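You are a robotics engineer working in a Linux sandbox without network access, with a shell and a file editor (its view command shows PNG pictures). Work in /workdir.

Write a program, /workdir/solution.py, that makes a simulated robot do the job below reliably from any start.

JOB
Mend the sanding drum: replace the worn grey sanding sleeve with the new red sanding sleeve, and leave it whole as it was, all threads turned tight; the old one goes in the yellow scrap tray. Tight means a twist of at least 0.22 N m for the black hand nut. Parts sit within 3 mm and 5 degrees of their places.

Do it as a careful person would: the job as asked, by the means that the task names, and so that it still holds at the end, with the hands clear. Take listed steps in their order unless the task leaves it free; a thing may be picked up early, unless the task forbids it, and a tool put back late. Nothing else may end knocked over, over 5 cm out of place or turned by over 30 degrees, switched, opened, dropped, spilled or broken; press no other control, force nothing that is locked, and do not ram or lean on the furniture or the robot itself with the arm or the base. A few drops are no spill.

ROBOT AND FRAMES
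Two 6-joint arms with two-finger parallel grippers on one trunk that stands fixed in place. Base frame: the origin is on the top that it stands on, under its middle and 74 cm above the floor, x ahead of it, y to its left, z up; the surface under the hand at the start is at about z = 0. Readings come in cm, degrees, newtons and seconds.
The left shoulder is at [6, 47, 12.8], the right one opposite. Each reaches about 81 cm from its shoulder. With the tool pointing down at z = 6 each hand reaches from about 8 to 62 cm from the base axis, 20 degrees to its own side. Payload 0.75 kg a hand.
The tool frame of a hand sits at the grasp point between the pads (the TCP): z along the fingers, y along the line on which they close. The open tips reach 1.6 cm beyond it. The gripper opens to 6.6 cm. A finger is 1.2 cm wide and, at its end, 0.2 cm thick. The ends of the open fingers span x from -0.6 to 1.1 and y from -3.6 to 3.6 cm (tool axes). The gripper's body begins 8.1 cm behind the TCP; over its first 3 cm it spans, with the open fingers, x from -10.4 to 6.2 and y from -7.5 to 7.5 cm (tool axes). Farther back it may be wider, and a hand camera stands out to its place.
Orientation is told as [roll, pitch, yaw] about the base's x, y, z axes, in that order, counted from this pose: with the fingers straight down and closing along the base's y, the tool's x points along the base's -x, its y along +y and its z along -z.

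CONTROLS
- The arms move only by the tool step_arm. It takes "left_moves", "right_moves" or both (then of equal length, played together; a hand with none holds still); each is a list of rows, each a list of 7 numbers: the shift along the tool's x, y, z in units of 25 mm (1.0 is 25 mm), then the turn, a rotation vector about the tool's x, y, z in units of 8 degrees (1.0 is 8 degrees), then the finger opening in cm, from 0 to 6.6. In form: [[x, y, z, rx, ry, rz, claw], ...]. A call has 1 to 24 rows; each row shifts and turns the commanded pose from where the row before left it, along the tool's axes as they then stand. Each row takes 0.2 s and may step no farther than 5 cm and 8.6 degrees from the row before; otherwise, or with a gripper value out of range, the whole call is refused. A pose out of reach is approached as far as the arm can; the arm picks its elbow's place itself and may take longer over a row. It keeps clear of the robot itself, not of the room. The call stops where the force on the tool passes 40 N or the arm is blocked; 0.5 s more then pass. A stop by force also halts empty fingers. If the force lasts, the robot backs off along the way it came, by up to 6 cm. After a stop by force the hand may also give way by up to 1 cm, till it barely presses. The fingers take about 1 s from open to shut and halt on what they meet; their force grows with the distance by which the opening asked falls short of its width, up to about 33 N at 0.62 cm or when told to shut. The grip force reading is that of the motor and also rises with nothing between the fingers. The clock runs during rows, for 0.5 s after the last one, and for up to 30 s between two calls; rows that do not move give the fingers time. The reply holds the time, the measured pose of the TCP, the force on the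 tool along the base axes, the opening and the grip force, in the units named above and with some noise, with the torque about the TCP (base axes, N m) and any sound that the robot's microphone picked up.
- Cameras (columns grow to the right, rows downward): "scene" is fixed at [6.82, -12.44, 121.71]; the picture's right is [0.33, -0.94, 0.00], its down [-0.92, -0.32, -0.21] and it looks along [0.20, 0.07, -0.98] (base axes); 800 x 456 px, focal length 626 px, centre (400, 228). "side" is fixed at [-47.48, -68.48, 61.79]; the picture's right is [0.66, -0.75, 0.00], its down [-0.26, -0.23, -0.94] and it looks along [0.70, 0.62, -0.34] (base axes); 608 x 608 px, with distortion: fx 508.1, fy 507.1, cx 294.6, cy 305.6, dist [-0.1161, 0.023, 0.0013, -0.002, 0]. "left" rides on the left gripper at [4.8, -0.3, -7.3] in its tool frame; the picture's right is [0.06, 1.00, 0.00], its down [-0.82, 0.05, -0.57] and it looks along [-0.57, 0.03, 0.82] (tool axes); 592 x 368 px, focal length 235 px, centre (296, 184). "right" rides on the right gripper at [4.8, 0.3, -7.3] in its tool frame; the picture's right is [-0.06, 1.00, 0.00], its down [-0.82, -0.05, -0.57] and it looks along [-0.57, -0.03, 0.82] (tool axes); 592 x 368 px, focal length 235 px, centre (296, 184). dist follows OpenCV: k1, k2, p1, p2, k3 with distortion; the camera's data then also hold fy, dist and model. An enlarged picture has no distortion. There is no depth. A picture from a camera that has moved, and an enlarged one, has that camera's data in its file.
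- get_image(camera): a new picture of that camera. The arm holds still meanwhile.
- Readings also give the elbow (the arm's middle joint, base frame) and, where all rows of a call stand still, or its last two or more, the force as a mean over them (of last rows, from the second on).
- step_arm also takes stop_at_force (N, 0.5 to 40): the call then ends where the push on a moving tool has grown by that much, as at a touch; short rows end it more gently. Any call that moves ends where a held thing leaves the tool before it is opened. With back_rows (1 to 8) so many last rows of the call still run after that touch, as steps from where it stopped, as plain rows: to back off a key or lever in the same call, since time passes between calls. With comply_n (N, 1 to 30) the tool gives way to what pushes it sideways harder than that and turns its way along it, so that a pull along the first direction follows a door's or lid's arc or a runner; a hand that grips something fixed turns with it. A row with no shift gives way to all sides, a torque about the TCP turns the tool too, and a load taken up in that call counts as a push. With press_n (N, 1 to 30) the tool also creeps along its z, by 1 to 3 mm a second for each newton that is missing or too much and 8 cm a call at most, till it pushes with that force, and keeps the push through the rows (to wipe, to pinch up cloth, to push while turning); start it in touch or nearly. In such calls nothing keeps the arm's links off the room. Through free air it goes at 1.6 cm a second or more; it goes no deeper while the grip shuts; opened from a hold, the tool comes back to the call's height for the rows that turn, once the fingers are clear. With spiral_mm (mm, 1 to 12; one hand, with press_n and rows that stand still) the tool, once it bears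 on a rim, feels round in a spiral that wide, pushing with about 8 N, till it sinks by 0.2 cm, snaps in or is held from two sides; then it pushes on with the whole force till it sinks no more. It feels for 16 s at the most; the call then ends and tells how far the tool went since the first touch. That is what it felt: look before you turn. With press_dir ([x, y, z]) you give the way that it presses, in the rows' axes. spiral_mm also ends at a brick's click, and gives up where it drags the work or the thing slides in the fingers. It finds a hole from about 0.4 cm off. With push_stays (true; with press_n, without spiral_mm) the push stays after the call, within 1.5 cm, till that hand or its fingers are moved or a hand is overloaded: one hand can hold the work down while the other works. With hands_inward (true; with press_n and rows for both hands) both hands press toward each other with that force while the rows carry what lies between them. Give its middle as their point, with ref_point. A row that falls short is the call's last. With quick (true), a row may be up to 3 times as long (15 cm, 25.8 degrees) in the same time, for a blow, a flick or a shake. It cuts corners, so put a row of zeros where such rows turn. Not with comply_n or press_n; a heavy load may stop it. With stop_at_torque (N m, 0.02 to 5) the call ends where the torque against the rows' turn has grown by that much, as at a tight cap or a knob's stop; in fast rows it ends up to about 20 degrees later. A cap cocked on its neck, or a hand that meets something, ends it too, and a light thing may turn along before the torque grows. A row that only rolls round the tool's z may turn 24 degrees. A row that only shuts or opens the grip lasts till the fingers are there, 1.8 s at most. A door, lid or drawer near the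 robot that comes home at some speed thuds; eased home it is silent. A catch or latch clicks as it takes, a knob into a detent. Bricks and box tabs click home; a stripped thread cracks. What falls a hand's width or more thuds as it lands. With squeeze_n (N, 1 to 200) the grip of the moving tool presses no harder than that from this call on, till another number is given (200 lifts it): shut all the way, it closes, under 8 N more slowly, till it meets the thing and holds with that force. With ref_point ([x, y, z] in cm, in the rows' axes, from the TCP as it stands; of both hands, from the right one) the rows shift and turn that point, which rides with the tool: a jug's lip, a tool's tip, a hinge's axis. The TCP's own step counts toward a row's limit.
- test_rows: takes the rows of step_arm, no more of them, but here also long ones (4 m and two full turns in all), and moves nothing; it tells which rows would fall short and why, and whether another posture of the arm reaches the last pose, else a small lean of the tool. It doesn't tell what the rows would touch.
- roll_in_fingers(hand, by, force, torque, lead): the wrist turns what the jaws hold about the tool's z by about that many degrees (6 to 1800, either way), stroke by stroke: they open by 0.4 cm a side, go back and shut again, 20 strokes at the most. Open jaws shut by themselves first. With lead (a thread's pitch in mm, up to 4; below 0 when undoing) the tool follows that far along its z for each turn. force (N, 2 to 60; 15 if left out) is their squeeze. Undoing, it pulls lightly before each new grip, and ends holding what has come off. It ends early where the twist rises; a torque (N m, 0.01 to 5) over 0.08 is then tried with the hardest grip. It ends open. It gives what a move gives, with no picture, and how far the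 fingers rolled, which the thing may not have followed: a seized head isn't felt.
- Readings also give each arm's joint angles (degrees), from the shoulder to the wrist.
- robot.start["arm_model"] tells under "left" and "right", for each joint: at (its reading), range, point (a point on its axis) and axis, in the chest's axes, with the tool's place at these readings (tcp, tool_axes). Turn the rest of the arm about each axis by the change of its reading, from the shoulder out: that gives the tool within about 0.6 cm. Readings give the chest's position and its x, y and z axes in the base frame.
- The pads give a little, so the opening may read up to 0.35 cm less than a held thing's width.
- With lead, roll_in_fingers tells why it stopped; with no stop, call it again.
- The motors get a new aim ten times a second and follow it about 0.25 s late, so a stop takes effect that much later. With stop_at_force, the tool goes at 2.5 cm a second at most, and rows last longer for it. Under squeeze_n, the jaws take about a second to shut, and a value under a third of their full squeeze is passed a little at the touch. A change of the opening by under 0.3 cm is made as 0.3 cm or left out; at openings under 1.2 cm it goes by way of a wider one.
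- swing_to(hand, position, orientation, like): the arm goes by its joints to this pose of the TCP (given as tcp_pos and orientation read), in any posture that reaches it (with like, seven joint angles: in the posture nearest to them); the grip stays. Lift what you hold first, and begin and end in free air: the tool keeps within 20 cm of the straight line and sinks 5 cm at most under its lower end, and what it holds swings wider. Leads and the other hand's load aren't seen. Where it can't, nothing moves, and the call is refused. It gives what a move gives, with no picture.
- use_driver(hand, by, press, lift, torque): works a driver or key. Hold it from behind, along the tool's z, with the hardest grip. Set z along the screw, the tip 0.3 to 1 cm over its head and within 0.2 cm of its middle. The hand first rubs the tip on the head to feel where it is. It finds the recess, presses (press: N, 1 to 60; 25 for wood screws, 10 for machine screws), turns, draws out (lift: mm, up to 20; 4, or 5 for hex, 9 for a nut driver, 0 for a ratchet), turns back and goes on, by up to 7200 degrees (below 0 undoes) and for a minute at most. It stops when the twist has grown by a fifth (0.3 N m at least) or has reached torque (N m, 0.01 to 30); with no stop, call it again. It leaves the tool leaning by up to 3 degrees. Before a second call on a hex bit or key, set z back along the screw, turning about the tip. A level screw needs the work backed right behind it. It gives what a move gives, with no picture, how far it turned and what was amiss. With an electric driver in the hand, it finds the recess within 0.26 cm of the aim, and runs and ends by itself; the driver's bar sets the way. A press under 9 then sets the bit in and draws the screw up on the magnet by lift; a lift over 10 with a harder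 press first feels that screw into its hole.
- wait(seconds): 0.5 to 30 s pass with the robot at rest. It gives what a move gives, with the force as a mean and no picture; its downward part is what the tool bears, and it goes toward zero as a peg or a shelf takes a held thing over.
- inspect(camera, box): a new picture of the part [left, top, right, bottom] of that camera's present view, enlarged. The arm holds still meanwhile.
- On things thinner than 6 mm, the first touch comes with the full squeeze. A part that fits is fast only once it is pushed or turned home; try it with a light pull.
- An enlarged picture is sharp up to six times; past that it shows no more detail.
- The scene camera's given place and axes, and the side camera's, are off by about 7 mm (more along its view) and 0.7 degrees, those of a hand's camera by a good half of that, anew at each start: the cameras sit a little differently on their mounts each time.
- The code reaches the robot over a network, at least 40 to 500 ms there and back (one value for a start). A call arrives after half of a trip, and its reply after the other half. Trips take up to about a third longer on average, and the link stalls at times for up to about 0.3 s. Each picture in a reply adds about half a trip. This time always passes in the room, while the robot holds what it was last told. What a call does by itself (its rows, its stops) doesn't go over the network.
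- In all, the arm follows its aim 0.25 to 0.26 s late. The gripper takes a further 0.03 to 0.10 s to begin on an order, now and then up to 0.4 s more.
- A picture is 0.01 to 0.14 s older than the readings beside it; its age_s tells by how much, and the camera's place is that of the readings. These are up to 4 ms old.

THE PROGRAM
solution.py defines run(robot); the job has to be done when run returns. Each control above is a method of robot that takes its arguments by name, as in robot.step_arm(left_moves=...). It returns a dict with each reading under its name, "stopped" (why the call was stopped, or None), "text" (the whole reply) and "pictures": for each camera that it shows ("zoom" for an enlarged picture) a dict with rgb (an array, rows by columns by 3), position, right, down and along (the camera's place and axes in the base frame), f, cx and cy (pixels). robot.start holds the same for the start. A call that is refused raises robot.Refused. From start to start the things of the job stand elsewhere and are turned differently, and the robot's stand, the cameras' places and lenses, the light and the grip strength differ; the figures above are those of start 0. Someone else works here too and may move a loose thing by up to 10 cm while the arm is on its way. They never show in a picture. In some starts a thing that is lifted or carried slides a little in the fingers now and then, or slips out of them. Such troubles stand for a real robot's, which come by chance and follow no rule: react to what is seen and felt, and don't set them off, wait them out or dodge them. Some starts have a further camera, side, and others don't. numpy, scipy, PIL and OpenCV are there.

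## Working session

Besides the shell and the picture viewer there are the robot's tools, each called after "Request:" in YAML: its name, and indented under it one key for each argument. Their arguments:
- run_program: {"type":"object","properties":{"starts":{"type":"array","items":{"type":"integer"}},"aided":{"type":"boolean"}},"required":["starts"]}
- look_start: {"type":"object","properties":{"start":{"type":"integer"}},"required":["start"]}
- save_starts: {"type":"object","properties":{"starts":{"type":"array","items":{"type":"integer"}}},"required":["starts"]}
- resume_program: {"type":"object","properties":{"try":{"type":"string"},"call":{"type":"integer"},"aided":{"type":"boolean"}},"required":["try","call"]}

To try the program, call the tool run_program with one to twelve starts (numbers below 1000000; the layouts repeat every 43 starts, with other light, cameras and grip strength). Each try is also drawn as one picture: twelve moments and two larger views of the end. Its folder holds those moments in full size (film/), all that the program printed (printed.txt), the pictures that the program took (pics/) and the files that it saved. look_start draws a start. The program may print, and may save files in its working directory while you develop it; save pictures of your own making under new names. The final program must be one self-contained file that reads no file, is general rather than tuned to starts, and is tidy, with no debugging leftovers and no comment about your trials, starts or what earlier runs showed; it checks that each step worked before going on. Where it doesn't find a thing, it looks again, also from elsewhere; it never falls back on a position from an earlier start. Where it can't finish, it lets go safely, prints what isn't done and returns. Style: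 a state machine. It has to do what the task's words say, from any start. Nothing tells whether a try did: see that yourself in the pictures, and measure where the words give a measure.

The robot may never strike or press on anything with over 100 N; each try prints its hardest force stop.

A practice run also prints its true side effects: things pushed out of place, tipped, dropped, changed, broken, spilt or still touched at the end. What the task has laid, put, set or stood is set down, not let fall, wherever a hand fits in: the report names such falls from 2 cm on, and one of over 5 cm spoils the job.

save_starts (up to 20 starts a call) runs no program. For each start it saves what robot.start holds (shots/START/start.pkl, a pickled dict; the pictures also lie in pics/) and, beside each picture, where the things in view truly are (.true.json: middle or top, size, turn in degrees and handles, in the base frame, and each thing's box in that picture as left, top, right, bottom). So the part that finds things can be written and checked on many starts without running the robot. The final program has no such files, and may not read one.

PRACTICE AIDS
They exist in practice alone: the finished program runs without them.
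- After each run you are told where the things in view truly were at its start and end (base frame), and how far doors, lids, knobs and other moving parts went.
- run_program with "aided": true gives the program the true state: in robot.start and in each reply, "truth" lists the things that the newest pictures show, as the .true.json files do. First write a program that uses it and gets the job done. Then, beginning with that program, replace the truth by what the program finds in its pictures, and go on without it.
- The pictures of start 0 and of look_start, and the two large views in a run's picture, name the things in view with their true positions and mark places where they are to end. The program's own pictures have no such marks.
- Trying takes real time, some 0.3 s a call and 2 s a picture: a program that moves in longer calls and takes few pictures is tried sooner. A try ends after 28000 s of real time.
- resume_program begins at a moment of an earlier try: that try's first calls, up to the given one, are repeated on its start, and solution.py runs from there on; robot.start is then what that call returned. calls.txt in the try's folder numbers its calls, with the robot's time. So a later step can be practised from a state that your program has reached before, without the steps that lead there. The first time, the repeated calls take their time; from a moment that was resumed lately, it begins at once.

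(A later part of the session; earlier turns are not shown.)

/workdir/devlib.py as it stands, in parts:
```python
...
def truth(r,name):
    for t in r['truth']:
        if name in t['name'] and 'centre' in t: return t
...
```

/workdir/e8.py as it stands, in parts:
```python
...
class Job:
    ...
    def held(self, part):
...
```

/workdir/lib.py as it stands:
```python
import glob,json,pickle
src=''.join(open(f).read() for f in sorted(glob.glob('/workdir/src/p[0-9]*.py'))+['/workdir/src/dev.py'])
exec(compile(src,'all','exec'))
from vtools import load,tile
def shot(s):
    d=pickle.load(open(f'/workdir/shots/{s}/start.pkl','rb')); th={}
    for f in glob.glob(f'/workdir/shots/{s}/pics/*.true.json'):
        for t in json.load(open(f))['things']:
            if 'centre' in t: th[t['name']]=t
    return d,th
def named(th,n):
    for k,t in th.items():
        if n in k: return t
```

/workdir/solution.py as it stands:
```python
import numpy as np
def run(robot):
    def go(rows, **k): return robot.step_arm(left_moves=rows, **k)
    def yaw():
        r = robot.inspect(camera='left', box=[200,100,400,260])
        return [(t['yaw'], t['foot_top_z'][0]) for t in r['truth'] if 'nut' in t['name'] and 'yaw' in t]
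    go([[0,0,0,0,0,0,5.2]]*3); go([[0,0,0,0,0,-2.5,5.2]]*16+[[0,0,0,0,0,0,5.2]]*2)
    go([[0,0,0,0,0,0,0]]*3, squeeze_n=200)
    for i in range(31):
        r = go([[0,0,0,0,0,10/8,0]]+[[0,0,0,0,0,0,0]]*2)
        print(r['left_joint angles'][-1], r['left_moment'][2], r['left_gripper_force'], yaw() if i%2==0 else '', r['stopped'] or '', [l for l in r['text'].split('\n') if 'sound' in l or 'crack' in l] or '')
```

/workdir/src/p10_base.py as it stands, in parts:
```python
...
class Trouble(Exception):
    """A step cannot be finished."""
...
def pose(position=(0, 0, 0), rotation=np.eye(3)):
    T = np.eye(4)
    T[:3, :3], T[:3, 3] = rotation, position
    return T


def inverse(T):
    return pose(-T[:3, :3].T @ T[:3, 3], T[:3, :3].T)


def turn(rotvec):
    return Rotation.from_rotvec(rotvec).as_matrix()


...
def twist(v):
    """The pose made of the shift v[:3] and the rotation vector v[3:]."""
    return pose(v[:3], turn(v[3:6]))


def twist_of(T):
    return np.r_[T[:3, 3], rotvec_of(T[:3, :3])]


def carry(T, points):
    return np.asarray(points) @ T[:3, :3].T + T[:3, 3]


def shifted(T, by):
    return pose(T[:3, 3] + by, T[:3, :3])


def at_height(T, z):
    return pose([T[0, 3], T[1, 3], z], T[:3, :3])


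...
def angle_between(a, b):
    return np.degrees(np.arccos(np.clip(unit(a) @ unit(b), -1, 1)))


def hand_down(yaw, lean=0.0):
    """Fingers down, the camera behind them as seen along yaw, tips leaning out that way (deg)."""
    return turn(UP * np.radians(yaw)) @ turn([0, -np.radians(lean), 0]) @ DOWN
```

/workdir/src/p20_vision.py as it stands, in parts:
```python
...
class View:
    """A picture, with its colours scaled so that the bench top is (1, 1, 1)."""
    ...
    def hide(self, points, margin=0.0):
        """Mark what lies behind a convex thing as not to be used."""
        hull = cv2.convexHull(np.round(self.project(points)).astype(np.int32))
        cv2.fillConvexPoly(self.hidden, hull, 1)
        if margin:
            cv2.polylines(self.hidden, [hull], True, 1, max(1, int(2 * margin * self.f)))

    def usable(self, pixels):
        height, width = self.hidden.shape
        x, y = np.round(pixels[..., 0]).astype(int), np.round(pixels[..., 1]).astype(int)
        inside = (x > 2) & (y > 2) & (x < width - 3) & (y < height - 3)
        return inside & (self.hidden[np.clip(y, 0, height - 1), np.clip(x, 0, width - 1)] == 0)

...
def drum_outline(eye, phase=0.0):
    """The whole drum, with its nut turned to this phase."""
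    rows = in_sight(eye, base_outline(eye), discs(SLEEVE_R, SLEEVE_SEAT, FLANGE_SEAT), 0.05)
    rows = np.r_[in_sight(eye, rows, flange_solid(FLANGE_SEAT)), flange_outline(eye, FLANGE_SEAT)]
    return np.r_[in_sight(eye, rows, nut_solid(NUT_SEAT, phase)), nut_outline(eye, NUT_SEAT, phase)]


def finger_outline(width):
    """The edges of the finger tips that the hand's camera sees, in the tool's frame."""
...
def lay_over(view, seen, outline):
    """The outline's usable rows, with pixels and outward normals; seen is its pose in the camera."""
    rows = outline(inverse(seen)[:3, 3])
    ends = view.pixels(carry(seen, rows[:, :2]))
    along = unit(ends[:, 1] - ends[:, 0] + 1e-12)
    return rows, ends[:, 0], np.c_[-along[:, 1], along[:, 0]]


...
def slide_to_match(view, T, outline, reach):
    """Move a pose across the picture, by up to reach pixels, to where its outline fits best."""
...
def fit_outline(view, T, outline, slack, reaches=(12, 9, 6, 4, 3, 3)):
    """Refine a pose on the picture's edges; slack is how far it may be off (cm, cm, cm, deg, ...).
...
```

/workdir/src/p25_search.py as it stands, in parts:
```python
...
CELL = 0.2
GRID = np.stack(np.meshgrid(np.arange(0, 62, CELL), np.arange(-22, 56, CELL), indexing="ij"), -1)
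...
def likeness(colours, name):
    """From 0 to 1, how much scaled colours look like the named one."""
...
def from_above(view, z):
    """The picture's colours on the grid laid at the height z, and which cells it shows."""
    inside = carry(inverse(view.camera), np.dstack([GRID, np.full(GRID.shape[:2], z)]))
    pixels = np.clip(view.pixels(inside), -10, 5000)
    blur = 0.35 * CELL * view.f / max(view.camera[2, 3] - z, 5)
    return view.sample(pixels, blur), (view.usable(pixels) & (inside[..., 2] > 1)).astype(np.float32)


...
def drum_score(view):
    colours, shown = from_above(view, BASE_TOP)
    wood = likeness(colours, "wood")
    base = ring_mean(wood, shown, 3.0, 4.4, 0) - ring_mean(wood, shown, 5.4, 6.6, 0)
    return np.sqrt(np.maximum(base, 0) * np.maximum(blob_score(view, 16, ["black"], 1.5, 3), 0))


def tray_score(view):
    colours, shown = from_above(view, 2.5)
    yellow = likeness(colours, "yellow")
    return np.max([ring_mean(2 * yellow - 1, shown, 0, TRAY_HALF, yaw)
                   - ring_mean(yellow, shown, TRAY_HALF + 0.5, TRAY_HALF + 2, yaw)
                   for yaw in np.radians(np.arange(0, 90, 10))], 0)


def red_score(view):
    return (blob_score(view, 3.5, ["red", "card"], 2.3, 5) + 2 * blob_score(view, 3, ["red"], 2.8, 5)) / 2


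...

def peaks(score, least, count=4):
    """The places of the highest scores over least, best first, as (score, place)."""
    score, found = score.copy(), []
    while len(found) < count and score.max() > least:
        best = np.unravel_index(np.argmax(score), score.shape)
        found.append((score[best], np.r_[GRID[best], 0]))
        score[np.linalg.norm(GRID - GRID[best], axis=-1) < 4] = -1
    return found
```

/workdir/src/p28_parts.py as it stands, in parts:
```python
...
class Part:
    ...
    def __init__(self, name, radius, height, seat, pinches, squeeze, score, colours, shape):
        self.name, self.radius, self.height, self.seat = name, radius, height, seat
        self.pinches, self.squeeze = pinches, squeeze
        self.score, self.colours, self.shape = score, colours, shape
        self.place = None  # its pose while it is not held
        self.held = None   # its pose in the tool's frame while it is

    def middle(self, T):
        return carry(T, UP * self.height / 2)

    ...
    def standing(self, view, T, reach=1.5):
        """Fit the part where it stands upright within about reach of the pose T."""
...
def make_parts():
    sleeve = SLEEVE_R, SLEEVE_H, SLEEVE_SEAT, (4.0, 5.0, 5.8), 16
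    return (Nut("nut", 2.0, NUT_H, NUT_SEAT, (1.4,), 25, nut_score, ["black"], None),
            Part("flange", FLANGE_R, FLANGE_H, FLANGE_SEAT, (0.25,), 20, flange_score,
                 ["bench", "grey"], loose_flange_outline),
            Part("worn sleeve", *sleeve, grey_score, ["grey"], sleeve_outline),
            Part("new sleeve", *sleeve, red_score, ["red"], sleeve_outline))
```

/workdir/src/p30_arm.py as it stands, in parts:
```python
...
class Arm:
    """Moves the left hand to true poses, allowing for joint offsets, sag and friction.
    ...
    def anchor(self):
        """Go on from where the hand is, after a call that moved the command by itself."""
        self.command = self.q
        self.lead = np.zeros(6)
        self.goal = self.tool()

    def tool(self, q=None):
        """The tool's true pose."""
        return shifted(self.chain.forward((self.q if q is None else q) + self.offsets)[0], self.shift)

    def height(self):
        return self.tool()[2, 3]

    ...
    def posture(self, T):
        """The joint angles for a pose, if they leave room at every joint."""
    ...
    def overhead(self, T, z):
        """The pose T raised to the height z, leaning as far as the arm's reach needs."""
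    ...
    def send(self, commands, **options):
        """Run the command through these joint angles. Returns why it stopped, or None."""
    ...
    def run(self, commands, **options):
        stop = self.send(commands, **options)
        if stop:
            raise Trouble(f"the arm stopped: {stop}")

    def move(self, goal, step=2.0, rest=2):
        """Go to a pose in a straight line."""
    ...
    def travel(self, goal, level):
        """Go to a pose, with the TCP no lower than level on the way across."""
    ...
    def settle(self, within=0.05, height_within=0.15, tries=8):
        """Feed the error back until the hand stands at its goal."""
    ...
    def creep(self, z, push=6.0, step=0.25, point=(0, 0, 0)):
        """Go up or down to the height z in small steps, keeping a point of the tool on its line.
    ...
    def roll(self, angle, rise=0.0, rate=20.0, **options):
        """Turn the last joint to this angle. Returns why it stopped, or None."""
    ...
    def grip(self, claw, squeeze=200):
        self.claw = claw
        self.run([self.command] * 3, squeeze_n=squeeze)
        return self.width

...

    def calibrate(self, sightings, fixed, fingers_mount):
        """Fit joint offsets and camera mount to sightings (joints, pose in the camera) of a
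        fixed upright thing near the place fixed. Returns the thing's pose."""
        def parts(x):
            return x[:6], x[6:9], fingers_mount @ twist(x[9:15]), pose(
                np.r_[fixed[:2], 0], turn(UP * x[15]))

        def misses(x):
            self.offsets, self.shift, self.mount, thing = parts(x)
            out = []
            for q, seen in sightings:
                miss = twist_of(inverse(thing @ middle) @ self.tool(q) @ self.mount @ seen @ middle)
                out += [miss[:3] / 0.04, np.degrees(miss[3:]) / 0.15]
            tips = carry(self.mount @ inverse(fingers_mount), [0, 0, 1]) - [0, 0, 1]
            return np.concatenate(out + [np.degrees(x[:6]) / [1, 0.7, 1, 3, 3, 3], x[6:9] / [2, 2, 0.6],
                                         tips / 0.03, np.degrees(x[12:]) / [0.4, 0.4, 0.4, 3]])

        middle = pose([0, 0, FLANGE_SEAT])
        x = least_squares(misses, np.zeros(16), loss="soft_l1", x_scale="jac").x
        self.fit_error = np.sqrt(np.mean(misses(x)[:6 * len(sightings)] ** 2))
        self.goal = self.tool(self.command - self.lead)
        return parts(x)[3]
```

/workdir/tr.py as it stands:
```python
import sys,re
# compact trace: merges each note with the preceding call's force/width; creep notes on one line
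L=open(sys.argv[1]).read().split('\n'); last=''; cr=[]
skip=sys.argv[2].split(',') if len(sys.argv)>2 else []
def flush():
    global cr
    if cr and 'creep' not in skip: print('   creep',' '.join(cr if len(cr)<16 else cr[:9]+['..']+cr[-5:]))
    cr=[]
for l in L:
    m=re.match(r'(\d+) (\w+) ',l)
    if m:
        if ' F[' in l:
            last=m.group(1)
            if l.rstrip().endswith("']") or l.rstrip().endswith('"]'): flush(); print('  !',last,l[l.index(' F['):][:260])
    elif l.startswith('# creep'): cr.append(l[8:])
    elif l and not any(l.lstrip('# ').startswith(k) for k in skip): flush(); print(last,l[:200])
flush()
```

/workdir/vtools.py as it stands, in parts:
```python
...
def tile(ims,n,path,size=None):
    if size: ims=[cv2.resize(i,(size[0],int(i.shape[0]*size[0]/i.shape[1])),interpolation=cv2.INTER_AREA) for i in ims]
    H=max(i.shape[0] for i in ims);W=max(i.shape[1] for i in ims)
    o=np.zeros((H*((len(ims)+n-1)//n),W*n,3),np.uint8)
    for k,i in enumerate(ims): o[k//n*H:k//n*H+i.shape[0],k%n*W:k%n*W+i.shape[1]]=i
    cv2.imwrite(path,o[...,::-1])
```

View /workdir/viz/a.png

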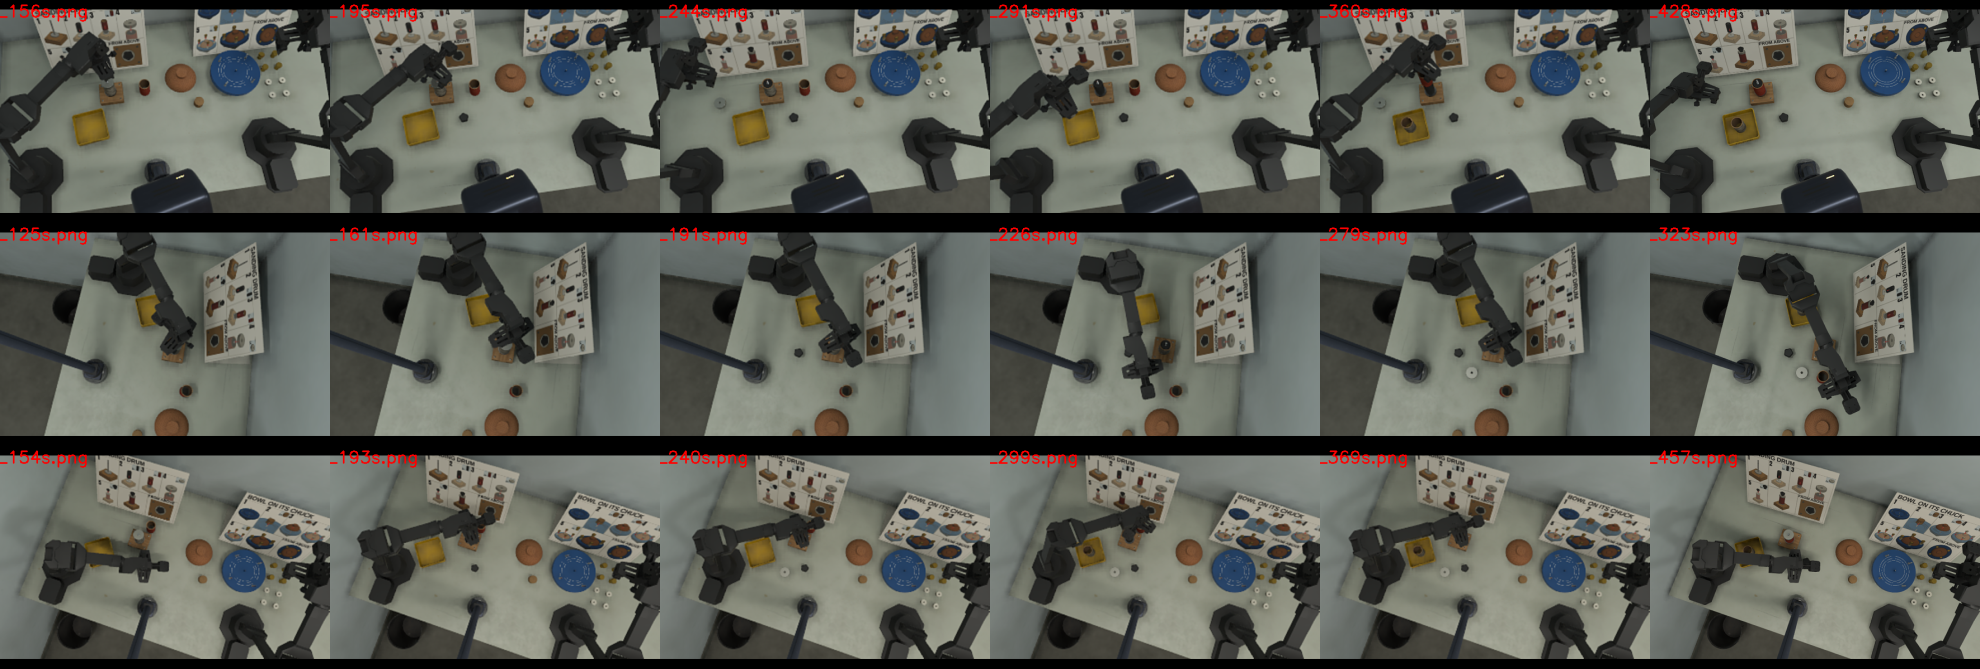

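```bash
cd /workdir && python3 - <<'E'
p='/workdir/src/p30_arm.py'; s=open(p).read()
a=s.index("    def calibrate(")
s=s[:a]+'''    def find_fingers(self):
        """Correct the camera's mount by where the finger tips show in its picture."""
        view = self.look(carry(self.tool(), [0, 0, 0.5]), 7)
        view.hidden[:] = 0

        def outline(eye):
            return finger_outline(self.width)
        T = pose(slide_to_match(view, view.tool, outline, 70)[:3, 3], view.tool[:3, :3])
        T, share = fit_outline(view, T, outline, [1, 1, 1, 0.3, 0.3, 0.3], (25, 20, 14, 9, 6, 4, 3, 3))
        trace("fingers", share)  # DEV
        if share < 0.5:
            raise Trouble("the hand's camera doesn't show the fingers clearly")
        self.mount = self.fingers_mount = inverse(T) @ view.camera

    def calibrate(self, sightings, near):
        """Fit the joints' offsets and the camera's mount to sightings (joints, pose in the camera)
        of the drum, which stands near this place. Returns the drum's pose."""
        def misses(x):
            self.offsets, self.shift = x[:6], UP * x[6]
            self.mount = self.fingers_mount @ twist(x[7:13])
            out = []
            for q, seen in sightings:
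                miss = twist_of(inverse(drum(x) @ top) @ self.tool(q) @ self.mount @ seen @ top)
                out += [miss[:3] / 0.04, np.degrees(miss[3:]) / 0.15]
            tips = carry(self.mount @ inverse(self.fingers_mount), UP) - UP
            return np.concatenate(out + [np.degrees(x[:6]) / [1, 0.7, 1, 3, 3, 3], x[6:7] / 0.6, tips / 0.03,
                                         np.degrees(x[10:14]) / [0.4, 0.4, 0.4, 3], x[14:] / 3])

        def drum(x):
            return pose(near + [x[14], x[15], 0], turn(UP * x[13]))

        top = pose(UP * FLANGE_SEAT)
        x = least_squares(misses, np.zeros(16), loss="soft_l1", x_scale="jac").x
        self.fit_error = np.sqrt(np.mean(misses(x)[:6 * len(sightings)] ** 2))
        self.goal = self.tool(self.command - self.lead)
        return drum(x)


'''
open(p,'w').write(s)
E
cat > src/p40_job.py <<'E'
# ---------------------------------------------------------------- the job

# Corners of the open hand, in the tool's frame.
HAND = np.array([(x, side * y, z) for side in (-1, 1) for x, y, z in [
    (0.4, 3.6, 1.6), (1.5, 5.2, -2), (-1.5, 5.2, -2), (2.2, 6.8, -5.3), (-2.7, 6.8, -5.3), (3, 7.5, -8.1),
    (-3, 7.5, -8.1), (3, 4, -8.1), (-3, 4, -8.1), (-3, 1, -8.1), (6.2, 2, -7), (4, 2, -6.3), (6.5, 2, -10),
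    (-10.4, 1.5, -10.5), (-7, 1.5, -10.5)]])
# Hand poses to see the drum from: outward, sideways, height, yaw, lean.
SIGHTS = [(-4, 0, 28, 0, 0), (-1, 0, 23, -70, 0), (-1, 0, 23, 70, 0), (-10, 0, 22, 0, 0),
          (-3, -10, 23, 50, 0), (-4, 9, 23, -50, 0), (0, 0, 23, 0, 24), (0, 0, 22, 0, 0)]
CLEAR = 19.0       # what is carried across keeps above this height
STROKE = 160.0     # a stroke turns the wrist from one side of its middle to the other by this much
NUT_GRIP = 3.0     # the TCP's height over the nut's underside while turning it
TIGHTEN_TO = 0.42  # N m beyond friction
TIGHT = 0.28


class Job:
    """A state machine: each state does one step, checks it and names the next."""

    def __init__(self, robot):
        self.robot = robot
        self.arm = Arm(robot)
        self.parts = self.nut, self.flange, self.old, self.new = make_parts()
        self.drum = self.tray = None
        self.failures = 0

    def run(self):
        state = self.find_drum
        while state:
            try:
                trace("state", state.__name__)  # DEV
                state, self.failures = state(), 0
            except (Trouble, self.robot.Refused) as trouble:
                self.failures += 1
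                print(f"{state.__name__}: {trouble}")
                trace("TROUBLE", state.__name__, trouble)  # DEV
                if self.failures > 4:
                    print("Not done:", state.__name__)
                    return
                self.recover()
        print("The drum has its new sleeve, the nut is tight and the old sleeve is in the tray.")

    def recover(self):
        """Note what has left the fingers, and draw the hand up."""
        arm = self.arm
        arm.send([arm.command] * 5)
        for part in self.parts:
            if part.held is not None and arm.width < part.radius:
                part.near, part.held = part.middle(arm.tool() @ part.held), None
                trace("LOST", part.name, part.near)  # DEV
        if all(part.held is None for part in self.parts):
            arm.grip(OPEN)
        arm.anchor()
        arm.move(arm.overhead(arm.goal, max(arm.height() + 3, self.level())), step=1.0)

    # ------------------------------------------------------------ states

    def find_drum(self):
        arm = self.arm
        scene = arm.first["scene"]
        if self.failures:
            arm.travel(pose(arm.chain.shoulder * [1, 1, 0] + [25, 0, 32], DOWN), 30)
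            scene = arm.look(camera="scene")
        found = peaks(drum_score(scene), 0.3)
        if not found:
            raise Trouble("the drum isn't in sight")
        seen_at = found[self.failures // 2 % len(found)][1]
        self.drum = self.sight_drum(seen_at)
        scene.camera = shifted(scene.camera, self.drum - seen_at)
        self.room = room_on_bench(scene)
        self.tray = next((place for _, place in peaks(tray_score(scene), 0.3)), self.drum)
        self.new.near = next((place for _, place in peaks(red_score(scene), 0.3)
                              if place[0] < self.drum[0] + 12), self.drum)
        for part in self.nut, self.flange, self.old:
            part.near = self.drum
        return self.unscrew_nut

    def unscrew_nut(self):
        arm, nut = self.arm, self.nut
        if nut.held is not None or not self.on_drum(nut):
            return self.park_nut
        z = nut.place[2, 3]
        self.reach_nut(z)
        for _ in range(14):
            self.regrip_nut(z, -STROKE)
            self.check(arm.roll(STROKE, PITCH * STROKE / 180))
            z += PITCH * STROKE / 180
            if z > NUT_SEAT + 0.7 and arm.creep(arm.height() + 1.2, push=7):
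                break
        else:
            raise Trouble("the nut doesn't come off")
        nut.place, nut.held = None, pose(UP * NUT_GRIP, DOWN)
        arm.move(shifted(arm.goal, UP * 3), step=0.7)
        self.check(arm.roll(0))
        self.measure(nut)
        return self.park_nut

    def park_nut(self):
        self.park(self.nut)
        return self.park_flange

    def park_flange(self):
        self.park(self.flange)
        return self.scrap_old_sleeve

    def scrap_old_sleeve(self):
        self.hold(self.old)
        self.find_tray(self.old)
        self.set_down(self.old, self.tray + UP * TRAY_FLOOR)
        return self.fit_new_sleeve

    def fit_new_sleeve(self):
        self.fit(self.new, FLANGE_SEAT, 0.25)
        return self.fit_flange

    def fit_flange(self):
        self.fit(self.flange, SPINDLE_TOP, 0.25)
        return self.fit_nut

    def fit_nut(self):
        self.fit(self.nut, SPINDLE_TOP, 1.1)
        return self.screw_nut_down

    def screw_nut_down(self):
        arm, nut = self.arm, self.nut
        if not self.on_drum(nut):
            return self.fit_nut
        z, running = nut.place[2, 3], [0.08]
        self.reach_nut(z)
        for stroke in range(10):
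            self.regrip_nut(z, STROKE)
            if stroke < 2:
                arm.creep(arm.height() - 0.5, push=3)
            stop = arm.roll(-STROKE, -PITCH * STROKE / 180, stop_at_torque=0.22)
            z = max(NUT_SEAT, z - PITCH * STROKE / 180)
            trace("stroke", stop, np.degrees(arm.q[5]), arm.reply["left_moment"])  # DEV
            if stop and "torque" in stop:
                break
            self.check(stop)
            running.append(arm.reply["left_moment"][2])
        else:
            raise Trouble("the nut doesn't run down its thread")
        self.friction = np.median(running)
        return self.tighten_nut

    def tighten_nut(self):
        arm = self.arm
        if self.failures:
            self.reach_nut(NUT_SEAT)
        self.regrip_nut(NUT_SEAT, 20, squeeze=200)
        twists = []
        for angle in np.arange(17, -50, -3):
            self.check(arm.roll(angle))
            twists.append(arm.reply["left_moment"][2] - self.friction)
            if twists[-1] > TIGHTEN_TO or len(twists) > np.argmax(twists) + 5 and max(twists) > TIGHT:
                break
        trace("twists", self.friction, np.array(twists), np.degrees(arm.q[5]))  # DEV
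        arm.grip(OPEN)
        arm.move(shifted(arm.goal, UP * 5), step=1.0)
        if max(twists) < TIGHT:
            raise Trouble("the nut isn't tight yet")
        return self.inspect_work

    def inspect_work(self):
        if not self.on_drum(self.nut) or self.nut.place[2, 3] > NUT_SEAT + 0.3:
            raise Trouble("the nut isn't down on the flange")
        self.arm.move(self.arm.overhead(self.arm.goal, 30))
        return None

    # ------------------------------------------------------------ looking

    def sight_drum(self, near):
        """Look at the drum from all round and calibrate the arm on it. Returns its place."""
        arm = self.arm
        drum, sightings, phases = pose(near), [], NUT_PHASES
        for out, side, z, yaw, lean in SIGHTS:
            bearing = arm.bearing(near)
            place = drum[:3, 3] + turn(UP * np.radians(bearing)) @ [out, side, z]
            arm.travel(pose(place, hand_down(bearing + yaw, lean)), z - 1)
            if not sightings:
                arm.find_fingers()
            view = arm.look(carry(drum, UP * 10), 15 if sightings else 22)
            T = slide_to_match(view, drum, drum_outline, 60 if sightings else 130)
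            T = slide_to_match(view, T, drum_outline, 30)
            fits = [(*fit_outline(view, T, lambda eye: drum_outline(eye, phase), [1, 1, 1, 4, 4, 4]), phase)
                    for phase in phases]
            T, share, phase = max(fits, key=lambda fit: fit[1])
            if share > 0.55:
                sightings.append((view.q, inverse(view.camera) @ T))
                drum, phases = arm.calibrate(sightings, near), [phase]
            elif not sightings:
                break
            trace("cal", round(share, 2), round(arm.fit_error, 2), np.degrees(arm.offsets), drum[:3, 3])  # DEV
        if len(sightings) < 5:
            raise Trouble("what looked like the drum doesn't match it")
        return drum[:3, 3]

    def upright(self, place, z=0.0):
        return pose([place[0], place[1], z], turn(UP * np.radians(self.arm.bearing(place))))

    def vantage(self, place, back, z):
        """A pose of the hand from which its camera sees a place."""
        bearing = self.arm.bearing(place)
        at = place * [1, 1, 0] + turn(UP * np.radians(bearing)) @ [-back, 0, z]
        return self.arm.overhead(pose(at, hand_down(bearing)), z)

    def sweep(self, near):
        """Wide pictures from above a place, and then from all over the bench."""
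        shoulder = self.arm.chain.shoulder * [1, 1, 0]
        places = [shoulder + turn(UP * np.radians(bearing)) @ [far, 0, 0]
                  for far in (30, 50) for bearing in (-15, -40, -62, -82)]
        for place in [near] + sorted(places, key=lambda place: np.linalg.norm(place - near)):
            far = np.linalg.norm((place - shoulder)[:2])
            self.arm.travel(self.vantage(place, far - np.clip(far - 9, 20, 46), 29), self.level())
            yield self.arm.look()

    def on_drum(self, part):
        """Whether the part sits on the drum, at any height; notes its place if so."""
        self.arm.travel(self.vantage(self.drum, 4, 22), self.level())
        view = self.arm.look(self.drum + UP * (part.seat + part.height - 0.5), 13)
        heights = np.arange(part.seat, max(part.seat + 1.7, 13 if part.seat < 5 else 0), 0.55)
        quality, T = part.fit(view, [self.upright(self.drum, z) for z in heights], [0.08, 0.08, 0.4, 1, 1, 10])
        compare(f"on drum {quality:.2f}", part, T, view)  # DEV
        part.place = self.upright(self.drum, T[2, 3]) if quality > 0.45 else None
        return part.place is not None

    def find(self, part):
        """Look for a part on the drum, where it was last seen, and then all over the bench."""
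        if np.linalg.norm((part.near - self.drum)[:2]) < 3 and self.on_drum(part):
            return
        for view in self.sweep(part.near):
            for score, place in peaks(part.score(view), 0.3):
                zoom = self.arm.look(place + UP * part.height / 2, 13)
                quality, T = part.standing(zoom, self.upright(place))
                compare(f"find {score:.2f} {quality:.2f}", part, T, zoom)  # DEV
                if quality > 0.5:
                    part.place = self.upright(T[:3, 3])
                    return
        raise Trouble(f"the {part.name} isn't in sight")

    def find_tray(self, part):
        for view in self.sweep(self.tray):
            self.hide_held(view)
            for score, place in peaks(tray_score(view), 0.45, 1):
                self.tray = place
                trace("tray", score, place, SPY.where("tray")["centre"])  # DEV
                return
        raise Trouble("the tray isn't in sight")

    def hide_held(self, view):
        for part in self.parts:
            if part.held is not None:
                rims = np.r_[rim(part.radius + 0.1, 0, ANY), rim(part.radius + 0.1, part.height, ANY)]
                view.hide(carry(view.tool @ part.held, rims[:, 0]), 0.01)

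    def measure(self, part):
        """See how the part lies in the fingers now."""
        arm = self.arm
        if arm.width < part.radius:
            raise Trouble(f"the {part.name} has left the fingers")
        view = arm.look(carry(arm.tool() @ part.held, UP * 0.6 * part.height), 9)
        T = view.tool @ part.held
        slides = np.array([0, -0.1, -0.2, -0.3, 0.1]) * max(part.height, 4)
        quality, seen = part.fit(view, [shifted(T, UP * slide) for slide in slides],
                                 [0.3, 0.05, 0.5, 0.7, 1.5 if part is self.nut else 5, 10])
        change = twist_of(inverse(T) @ seen)
        compare(f"held {quality:.2f} {change[:3]} {np.degrees(change[3:5])}", part, seen, view)  # DEV
        if quality < 0.4:
            raise Trouble(f"the {part.name} doesn't lie in the fingers as it should")
        part.held = inverse(view.tool) @ seen @ pose(rotation=turn(-UP * change[5]))

    # ------------------------------------------------------------ handling

    def check(self, stop):
        if stop:
            raise Trouble(f"the arm stopped: {stop}")

    def level(self):
        """The height of the TCP at which the hand, with what it holds, passes over everything."""
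        return CLEAR + max([TIP] + [part.held[2, 3] for part in self.parts if part.held is not None])

    def clearance(self, T, part):
        """The least distance of the hand at the pose T from what stands round the part."""
        posts = [(*self.drum[:2], 6.5, BASE_TOP), (0, 0, 4.5, 90), (*self.tray[:2], 8.5, TRAY_RIM)]
        posts += [(*self.drum[:2], FLANGE_R, SPINDLE_TOP)]
        posts += [(*other.place[:2, 3], other.radius, other.place[2, 3] + other.height)
                  for other in self.parts if other is not part and other.place is not None]
        posts, points = np.array(posts), carry(T, HAND)[:, None]
        beside = np.linalg.norm(points[..., :2] - posts[:, :2], axis=-1) - posts[:, 2]
        return np.min(np.maximum(beside, points[..., 2] - posts[:, 3]))

    def plan_grasp(self, part):
        """The pose to grip a part in, and how far above it the fingers are clear of the part."""
        place, options = part.place[:3, 3], []
        for lean in (0, 12, 24, 36):
            for yaw in range(-150, 151, 30):
                for rank, pinch in enumerate(part.pinches):
                    R = hand_down(self.arm.bearing(place) + yaw, lean)
                    T = pose(place + UP * (pinch + 0.5 * np.sin(np.radians(lean))) - R @ PINCH, R)
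                    room = 2 if place[2] > 4 else min(2, self.clearance(T, part))
                    options.append((lean / 20 + abs(yaw) / 150 + 0.4 * rank - 3 * room, T, pinch))
        for cost, T, pinch in sorted(options, key=lambda option: option[0]):
            rise = max(part.height, SPINDLE_TOP - place[2] if place[2] > 4 else 0) + 1.5 - pinch
            if all(self.arm.posture(shifted(T, UP * up)) is not None for up in (0, rise)):
                trace("plan", part.name, cost, np.degrees(self.arm.posture(T)))  # DEV
                return T, rise
        raise Trouble(f"the {part.name} is out of reach")

    def hold(self, part):
        """Have the part in the fingers, picking it up from wherever it is."""
        arm = self.arm
        if part.held is not None:
            return
        if part.place is None:
            self.find(part)
        T, rise = self.plan_grasp(part)
        arm.travel(shifted(T, UP * rise), self.level())
        arm.settle(0.15, 0.3)
        place, part.near, part.place = part.place, part.place[:3, 3], None
        if place[2, 3] < 4:
            view = arm.look(part.middle(place), 11)
            quality, seen = part.standing(view, place)
            compare(f"hover {quality:.2f}", part, seen, view)  # DEV
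            if quality < 0.45:
                raise Trouble(f"the {part.name} isn't where it was")
            T, place = shifted(T, seen[:3, 3] - place[:3, 3]), at_height(pose(seen[:3, 3]), seen[2, 3])
            arm.move(shifted(T, UP * rise))
        arm.move(shifted(T, UP), step=1.0)
        arm.settle(0.1, 0.3)
        if not arm.creep(T[2, 3], point=PINCH) and arm.height() > T[2, 3] + 0.3:
            raise Trouble(f"the fingers met something at the {part.name}")
        if abs(arm.grip(0, part.squeeze) - 2 * part.radius + 0.2) > 0.45:
            raise Trouble(f"the fingers missed the {part.name}")
        T = arm.tool()
        part.held = inverse(T) @ pose(place[:3, 3], turn(UP * np.arctan2(-T[0, 1], T[1, 1])))
        part.held[1, 3] = 0
        if place[2, 3] > 4:
            entry = FLANGE_SEAT if part.seat < 5 else SPINDLE_TOP
            if not arm.creep(arm.height() + entry + 0.6 - place[2, 3], push=8, step=0.6):
                raise Trouble(f"the {part.name} sticks on the drum")
        else:
            arm.move(shifted(arm.goal, UP * 4), step=1.0)
        self.measure(part)

    def hand_for(self, part, place, z):
        """The hand's pose that has the held part upright over a place, at the height z."""
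        return self.upright(place, z) @ inverse(part.held)

    def let_go(self, part, place):
        part.held, part.place, part.near = None, place, place[:3, 3]
        self.arm.grip(OPEN)
        self.arm.move(shifted(self.arm.goal, UP * (part.height + 3)), step=1.0)

    def set_down(self, part, place):
        arm = self.arm
        arm.travel(self.hand_for(part, place, 5.5), self.level())
        self.measure(part)
        T = self.hand_for(part, place, place[2])
        arm.move(shifted(T, UP * 1.5), step=1.0)
        arm.settle(0.15, 0.3)
        arm.creep(T[2, 3] - 1.2, push=4)
        trace("put", arm.height() - T[2, 3])  # DEV
        if arm.height() > T[2, 3] + 1.2:
            raise Trouble(f"the {part.name} met something on its way down")
        self.let_go(part, self.upright((arm.tool() @ part.held)[:3, 3], place[2]))

    def park(self, part):
        """Put a part on the freest spot of the bench that is easy to reach."""
        self.hold(part)
        room = np.minimum(self.room, 10)
        for other in self.parts:
            if other.place is not None:
                room = np.minimum(room, np.linalg.norm(GRID - other.place[:2, 3], axis=-1) - other.radius)
        far = np.linalg.norm(GRID - self.arm.chain.shoulder[:2], axis=-1)
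        score = room - 0.05 * np.linalg.norm(GRID - self.drum[:2], axis=-1) - np.maximum(0, abs(far - 38) - 9)
        self.set_down(part, peaks(score, -99, 1)[0][1])

    def fit(self, part, entry, slack):
        """Lower a part onto the drum, and check that it sits within slack of its seat."""
        arm = self.arm
        self.hold(part)
        if not (part.held is None):
            aim = self.drum + 0.1 * min(self.failures, 1) * turn(UP * 2.4 * self.failures)[0]
            arm.travel(self.hand_for(part, aim, SPINDLE_TOP + 3), self.level())
            self.measure(part)
            for z in sorted({SPINDLE_TOP + 1.2, entry + 1.2}, reverse=True):
                arm.move(self.hand_for(part, aim, z), step=0.7)
                arm.settle(0.1, 0.3)
            self.measure(part)
            arm.move(self.hand_for(part, aim, entry + 1.2))
            arm.settle(0.05, 0.3)
            seat = self.hand_for(part, aim, part.seat)[2, 3]
            if arm.creep(seat + entry - part.seat - 1.0, point=part.held[:3, 3]):
                arm.creep(seat - 0.3, step=0.5, point=part.held[:3, 3])
            self.measure(part)
            rest = (arm.tool() @ part.held)[2, 3]
            trace("fit", part.name, rest - part.seat)  # DEV
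            if rest > entry - 0.5:
                raise Trouble(f"the {part.name} doesn't go on")
            self.let_go(part, self.upright(self.drum, rest))
        if not self.on_drum(part) or part.place[2, 3] > part.seat + slack:
            raise Trouble(f"the {part.name} doesn't sit in its place")

    def reach_nut(self, z):
        """Bring the open fingers down round the nut, which is at the height z on the spindle."""
        T = pose(self.drum + UP * (z + NUT_GRIP), hand_down(self.arm.bearing(self.drum)))
        self.arm.travel(shifted(T, UP * 3.2), self.level())
        self.arm.settle(0.15, 0.3)
        self.arm.move(T, step=0.7)

    def regrip_nut(self, z, angle, squeeze=25):
        arm = self.arm
        arm.grip(5.4)
        self.check(arm.roll(angle))
        arm.goal = pose(self.drum + UP * (z + NUT_GRIP), hand_down(0) if False else arm.goal[:3, :3])
        arm.settle(0.08, 0.25)
        if abs(arm.grip(0, squeeze) - 2 * self.nut.radius + 0.2) > 0.45:
            raise Trouble("the fingers missed the nut")


def run(robot):
    robot = spy_on(robot)  # DEV
    Job(robot).run()
E
python3 - <<'E'
p='/workdir/src/p25_search.py'; s=open(p).read()
s=s.replace('''def peaks(''','''def room_on_bench(view):
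    """For every cell, how far it is from anything that isn't bare bench."""
    colours, shown = from_above(view, 0.0)
    bare = ((likeness(colours, "bench") > 0.3) * shown).astype(np.uint8)
    bare = np.pad(cv2.medianBlur(bare, 7)[1:-1, 1:-1], 1)
    return cv2.distanceTransform(bare, cv2.DIST_L2, 5) * CELL


def peaks(''')
s=s.replace("= -1\n    return found","= -np.inf\n    return found")
open(p,'w').write(s)
p='/workdir/src/p28_parts.py'; s=open(p).read()
s=s.replace("        self.place = None  # its pose while it is not held\n","        self.near = None   # where to look for it first\n        self.place = None  # its pose, while that is known and it isn't held\n")
s=s.replace('''grey_score, ["grey"]''','''grey_score, ["grey", "card"]''')
open(p,'w').write(s)
E
cat > src/dev.py <<'E'

# ---- dev only
import pickle, sys, traceback, os, time
NAMES = {'nut': 'nut', 'flange': 'flange', 'worn sleeve': 'grey', 'new sleeve': 'red'}
class Spy:
    def __init__(s, robot):
        s.r = robot; s.start = robot.start; s.Refused = robot.Refused; s.n = 0; s.f = open('trace.txt', 'w'); s.truth = {}; s.k = 0
        s.note_truth(robot.start)
    def note_truth(s, r):
        for t in r.get('truth') or []:
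            if 'centre' in t: s.truth[t['name']] = dict(t, n=s.n)
    def __getattr__(s, name):
        def call(**k):
            r = getattr(s.r, name)(**k); s.n += 1; s.note_truth(r)
            o = {a: b for a, b in k.items() if not a.endswith('moves')}
            if 'left_tcp_pos' in r:
                extra = [l for l in r['text'].split('\n') if not l.startswith(('left_', 'right_', 'chest', 't:', 'left joints allow'))]
                s.say(f"{s.n} {name} n{len(k.get('left_moves', []))} {o or ''} t{r['t']} {r['left_tcp_pos']} {r['left_orientation']} F{r['left_ft_force']} Mz{r['left_moment'][2]} w{r['left_grip_width']} g{r['left_gripper_force']} {extra or ''}")
            else: s.say(f"{s.n} {name} {o}")
            return r
        return call
    def say(s, *a): print(*a, file=s.f, flush=True)
    def where(s, name):
        for k, t in s.truth.items():
            if name in k: return t
        return {'centre': None, 'tilt': None, 'n': -1}
np.set_printoptions(precision=2, suppress=True, linewidth=200)
def overlay(view, T, outline):
    im = view.rgb.copy(); rows, px, n = lay_over(view, inverse(view.camera) @ T, outline)
    for a, ok in zip(px, view.usable(px)):
        if np.abs(a).max() < 5000: cv2.circle(im, tuple(np.round(a * 16).astype(int)), 14, (0, 255, 0) if ok else (255, 0, 255), -1, cv2.LINE_AA, 4)
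    return im
SPY = None
def spy_on(robot):
    global SPY
    SPY = Spy(robot); return SPY
def trace(*a):
    if SPY: SPY.say('#', *a)
def keep(tag, view, **more):
    if SPY: pickle.dump(dict(tag=tag, n=SPY.n, jpg=cv2.imencode('.png', view.rgb)[1], f=view.f, centre=view.centre, camera=view.camera, tool=getattr(view, 'tool', None), hidden=cv2.imencode('.png', view.hidden)[1], truth=SPY.truth, **more), open('views.pkl', 'ab'))
def compare(tag, part, T, view):
    if not SPY: return
    t = SPY.where(NAMES[part.name]); keep(tag, view, part=part.name, T=T)
    trace(tag, part.name, part.middle(T), angle_between(T[:3, 2], UP).round(0), '| true', t['centre'], t['tilt'], '' if t['n'] == SPY.n else 'old')
_look = Arm.look
def look(self, at=None, *a, **k):
    v = _look(self, at, *a, **k)
    if at is None: keep('wide', v)
    return v
Arm.look = look
E
cat > build.sh <<'E'
#!/bin/sh
# build.sh dev | final
cd /workdir
if [ "$1" = final ]; then cat src/p[0-9]*.py | grep -v '# DEV$' > solution.py; else cat src/p[0-9]*.py src/dev.py $2 > solution.py; fi
python3 -m py_compile solution.py && wc -l solution.py
E
chmod +x build.sh; ./build.sh dev; sed -i "s/elif l.startswith('# creep')/elif l.startswith('# creep')/" tr.py
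python3 -c "
from lib import *
ims=[]
class R: pass
for s in range(0,40,3):
    d,th=shot(s); v=View(d['pictures']['scene']); r=room_on_bench(v); ims.append(cv2.applyColorMap(np.clip(r*25,0,255).astype(np.uint8),cv2.COLORMAP_JET)[::-1,::-1,::-1]); print(d['left_tcp_pos'],d['left_orientation'],end=' ')
tile(ims,5,'viz/a.png',(300,))
"
```

```text
1274 solution.py
[28.52, 30.64, 31.78] [0.3, 0.4, -0.1] [23.44, 34.75, 37.7] [0.3, 0.2, -0.1] [25.7, 36.2, 33.94] [0.2, 0.3, 0.0] [28.95, 30.17, 35.25] [0.2, 0.4, -0.1] [27.84, 31.26, 36.62] [0.3, 0.2, -0.1] [29.99, 29.26, 31.77] [0.3, 0.3, -0.1] [29.01, 30.21, 31.81] [0.4, 0.1, 0.0] [29.91, 41.02, 31.86] [0.1, 0.3, 0.0] [24.8, 33.76, 37.83] [0.3, 0.3, 0.0] [29.84, 40.33, 31.85] [0.2, 0.3, 0.1] [29.97, 29.29, 35.74] [0.2, 0.2, -0.1] [29.66, 37.92, 36.59] [0.2, 0.3, 0.1] [31.64, 44.2, 31.82] [0.1, 0.4, 0.0] [31.1, 35.67, 31.82] [0.1, 0.4, -0.1] 
```

View /workdir/viz/a.png

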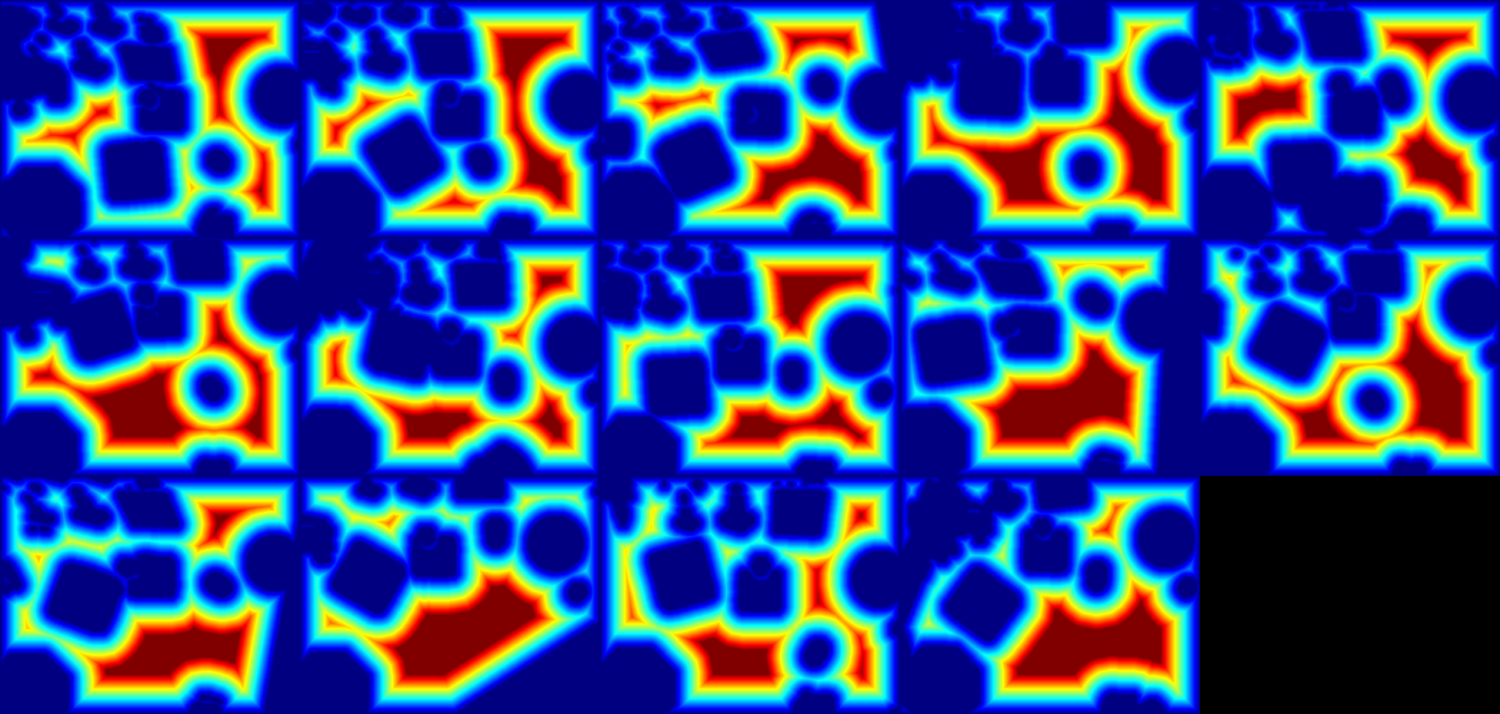

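```bash
cd /workdir && python3 - <<'E'
p='/workdir/src/p40_job.py'; s=open(p).read()
a=s.index("    def plan_grasp("); b=s.index("    def hold(")
s=s[:a]+'''    def choose(self, part, options, rise):
        """Of the options (cost, pose of the hand, ...), the best that the arm can come down to."""
        def cost(option):
            return option[0] - 3 * min(2, self.clearance(option[1], part))
        for option in sorted(options, key=cost):
            if all(self.arm.posture(shifted(option[1], UP * up)) is not None for up in (0, rise)):
                trace("plan", part.name, round(option[0], 1), round(self.clearance(option[1], part), 1), np.degrees(self.arm.posture(option[1])).round())  # DEV
                return option[1:]
        raise Trouble(f"the arm can't reach far enough for the {part.name}")

    def plan_grasp(self, part):
        """The pose to grip a part in, and how far above it the fingers are clear of the part."""
        place, options = part.place[:3, 3], []
        rise = max(part.height, SPINDLE_TOP - place[2] if place[2] > 4 else 0) + 1.5 - part.pinches[0]
        for lean in (0, 12, 24, 36):
            for yaw in range(-150, 151, 30):
                for rank, pinch in enumerate(part.pinches):
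                    R = hand_down(self.arm.bearing(place) + yaw, lean)
                    T = pose(place + UP * (pinch + 0.5 * np.sin(np.radians(lean))) - R @ PINCH, R)
                    options.append((lean / 20 + abs(yaw) / 150 + 0.4 * rank, T))
        return self.choose(part, options, rise)[0], rise

    def plan_release(self, part, place):
        """The pose, of those upright at a place, to bring the held part to."""
        options = []
        for yaw in range(-150, 181, 30):
            target = self.upright(place, place[2]) @ pose(rotation=turn(UP * np.radians(yaw)))
            options.append((abs(yaw) / 150, target @ inverse(part.held), target))
        return self.choose(part, options, 5.5)[1]

'''+s[b:]
s=s.replace('''        posts = [(*self.drum[:2], 6.5, BASE_TOP), (0, 0, 4.5, 90), (*self.tray[:2], 8.5, TRAY_RIM)]
        posts += [(*self.drum[:2], FLANGE_R, SPINDLE_TOP)]
''','''        posts = [(0, 0, 4.5, 90)]
        if np.linalg.norm((T[:3, 3] - self.drum)[:2]) > 3:
            posts += [(*self.drum[:2], 6.5, BASE_TOP), (*self.drum[:2], FLANGE_R, SPINDLE_TOP)]
        if np.linalg.norm((T[:3, 3] - self.tray)[:2]) > 5:
            posts += [(*self.tray[:2], 8.5, TRAY_RIM)]
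''')
s=s.replace("for other in self.parts if other is not part and other.place is not None]","for other in self.parts if other is not part and other.place is not None and other.place[2, 3] < 4]")
s=s.replace('''        arm.travel(self.hand_for(part, place, 5.5), self.level())
        self.measure(part)
        T = self.hand_for(part, place, place[2])
''','''        target = self.plan_release(part, place)
        arm.travel(at_height(target, 5.5) @ inverse(part.held), self.level())
        self.measure(part)
        T = target @ inverse(part.held)
''')
s=s.replace("hand_down(0) if False else ","")
open(p,'w').write(s)
E
./build.sh dev
```

```text
1291 solution.py
```

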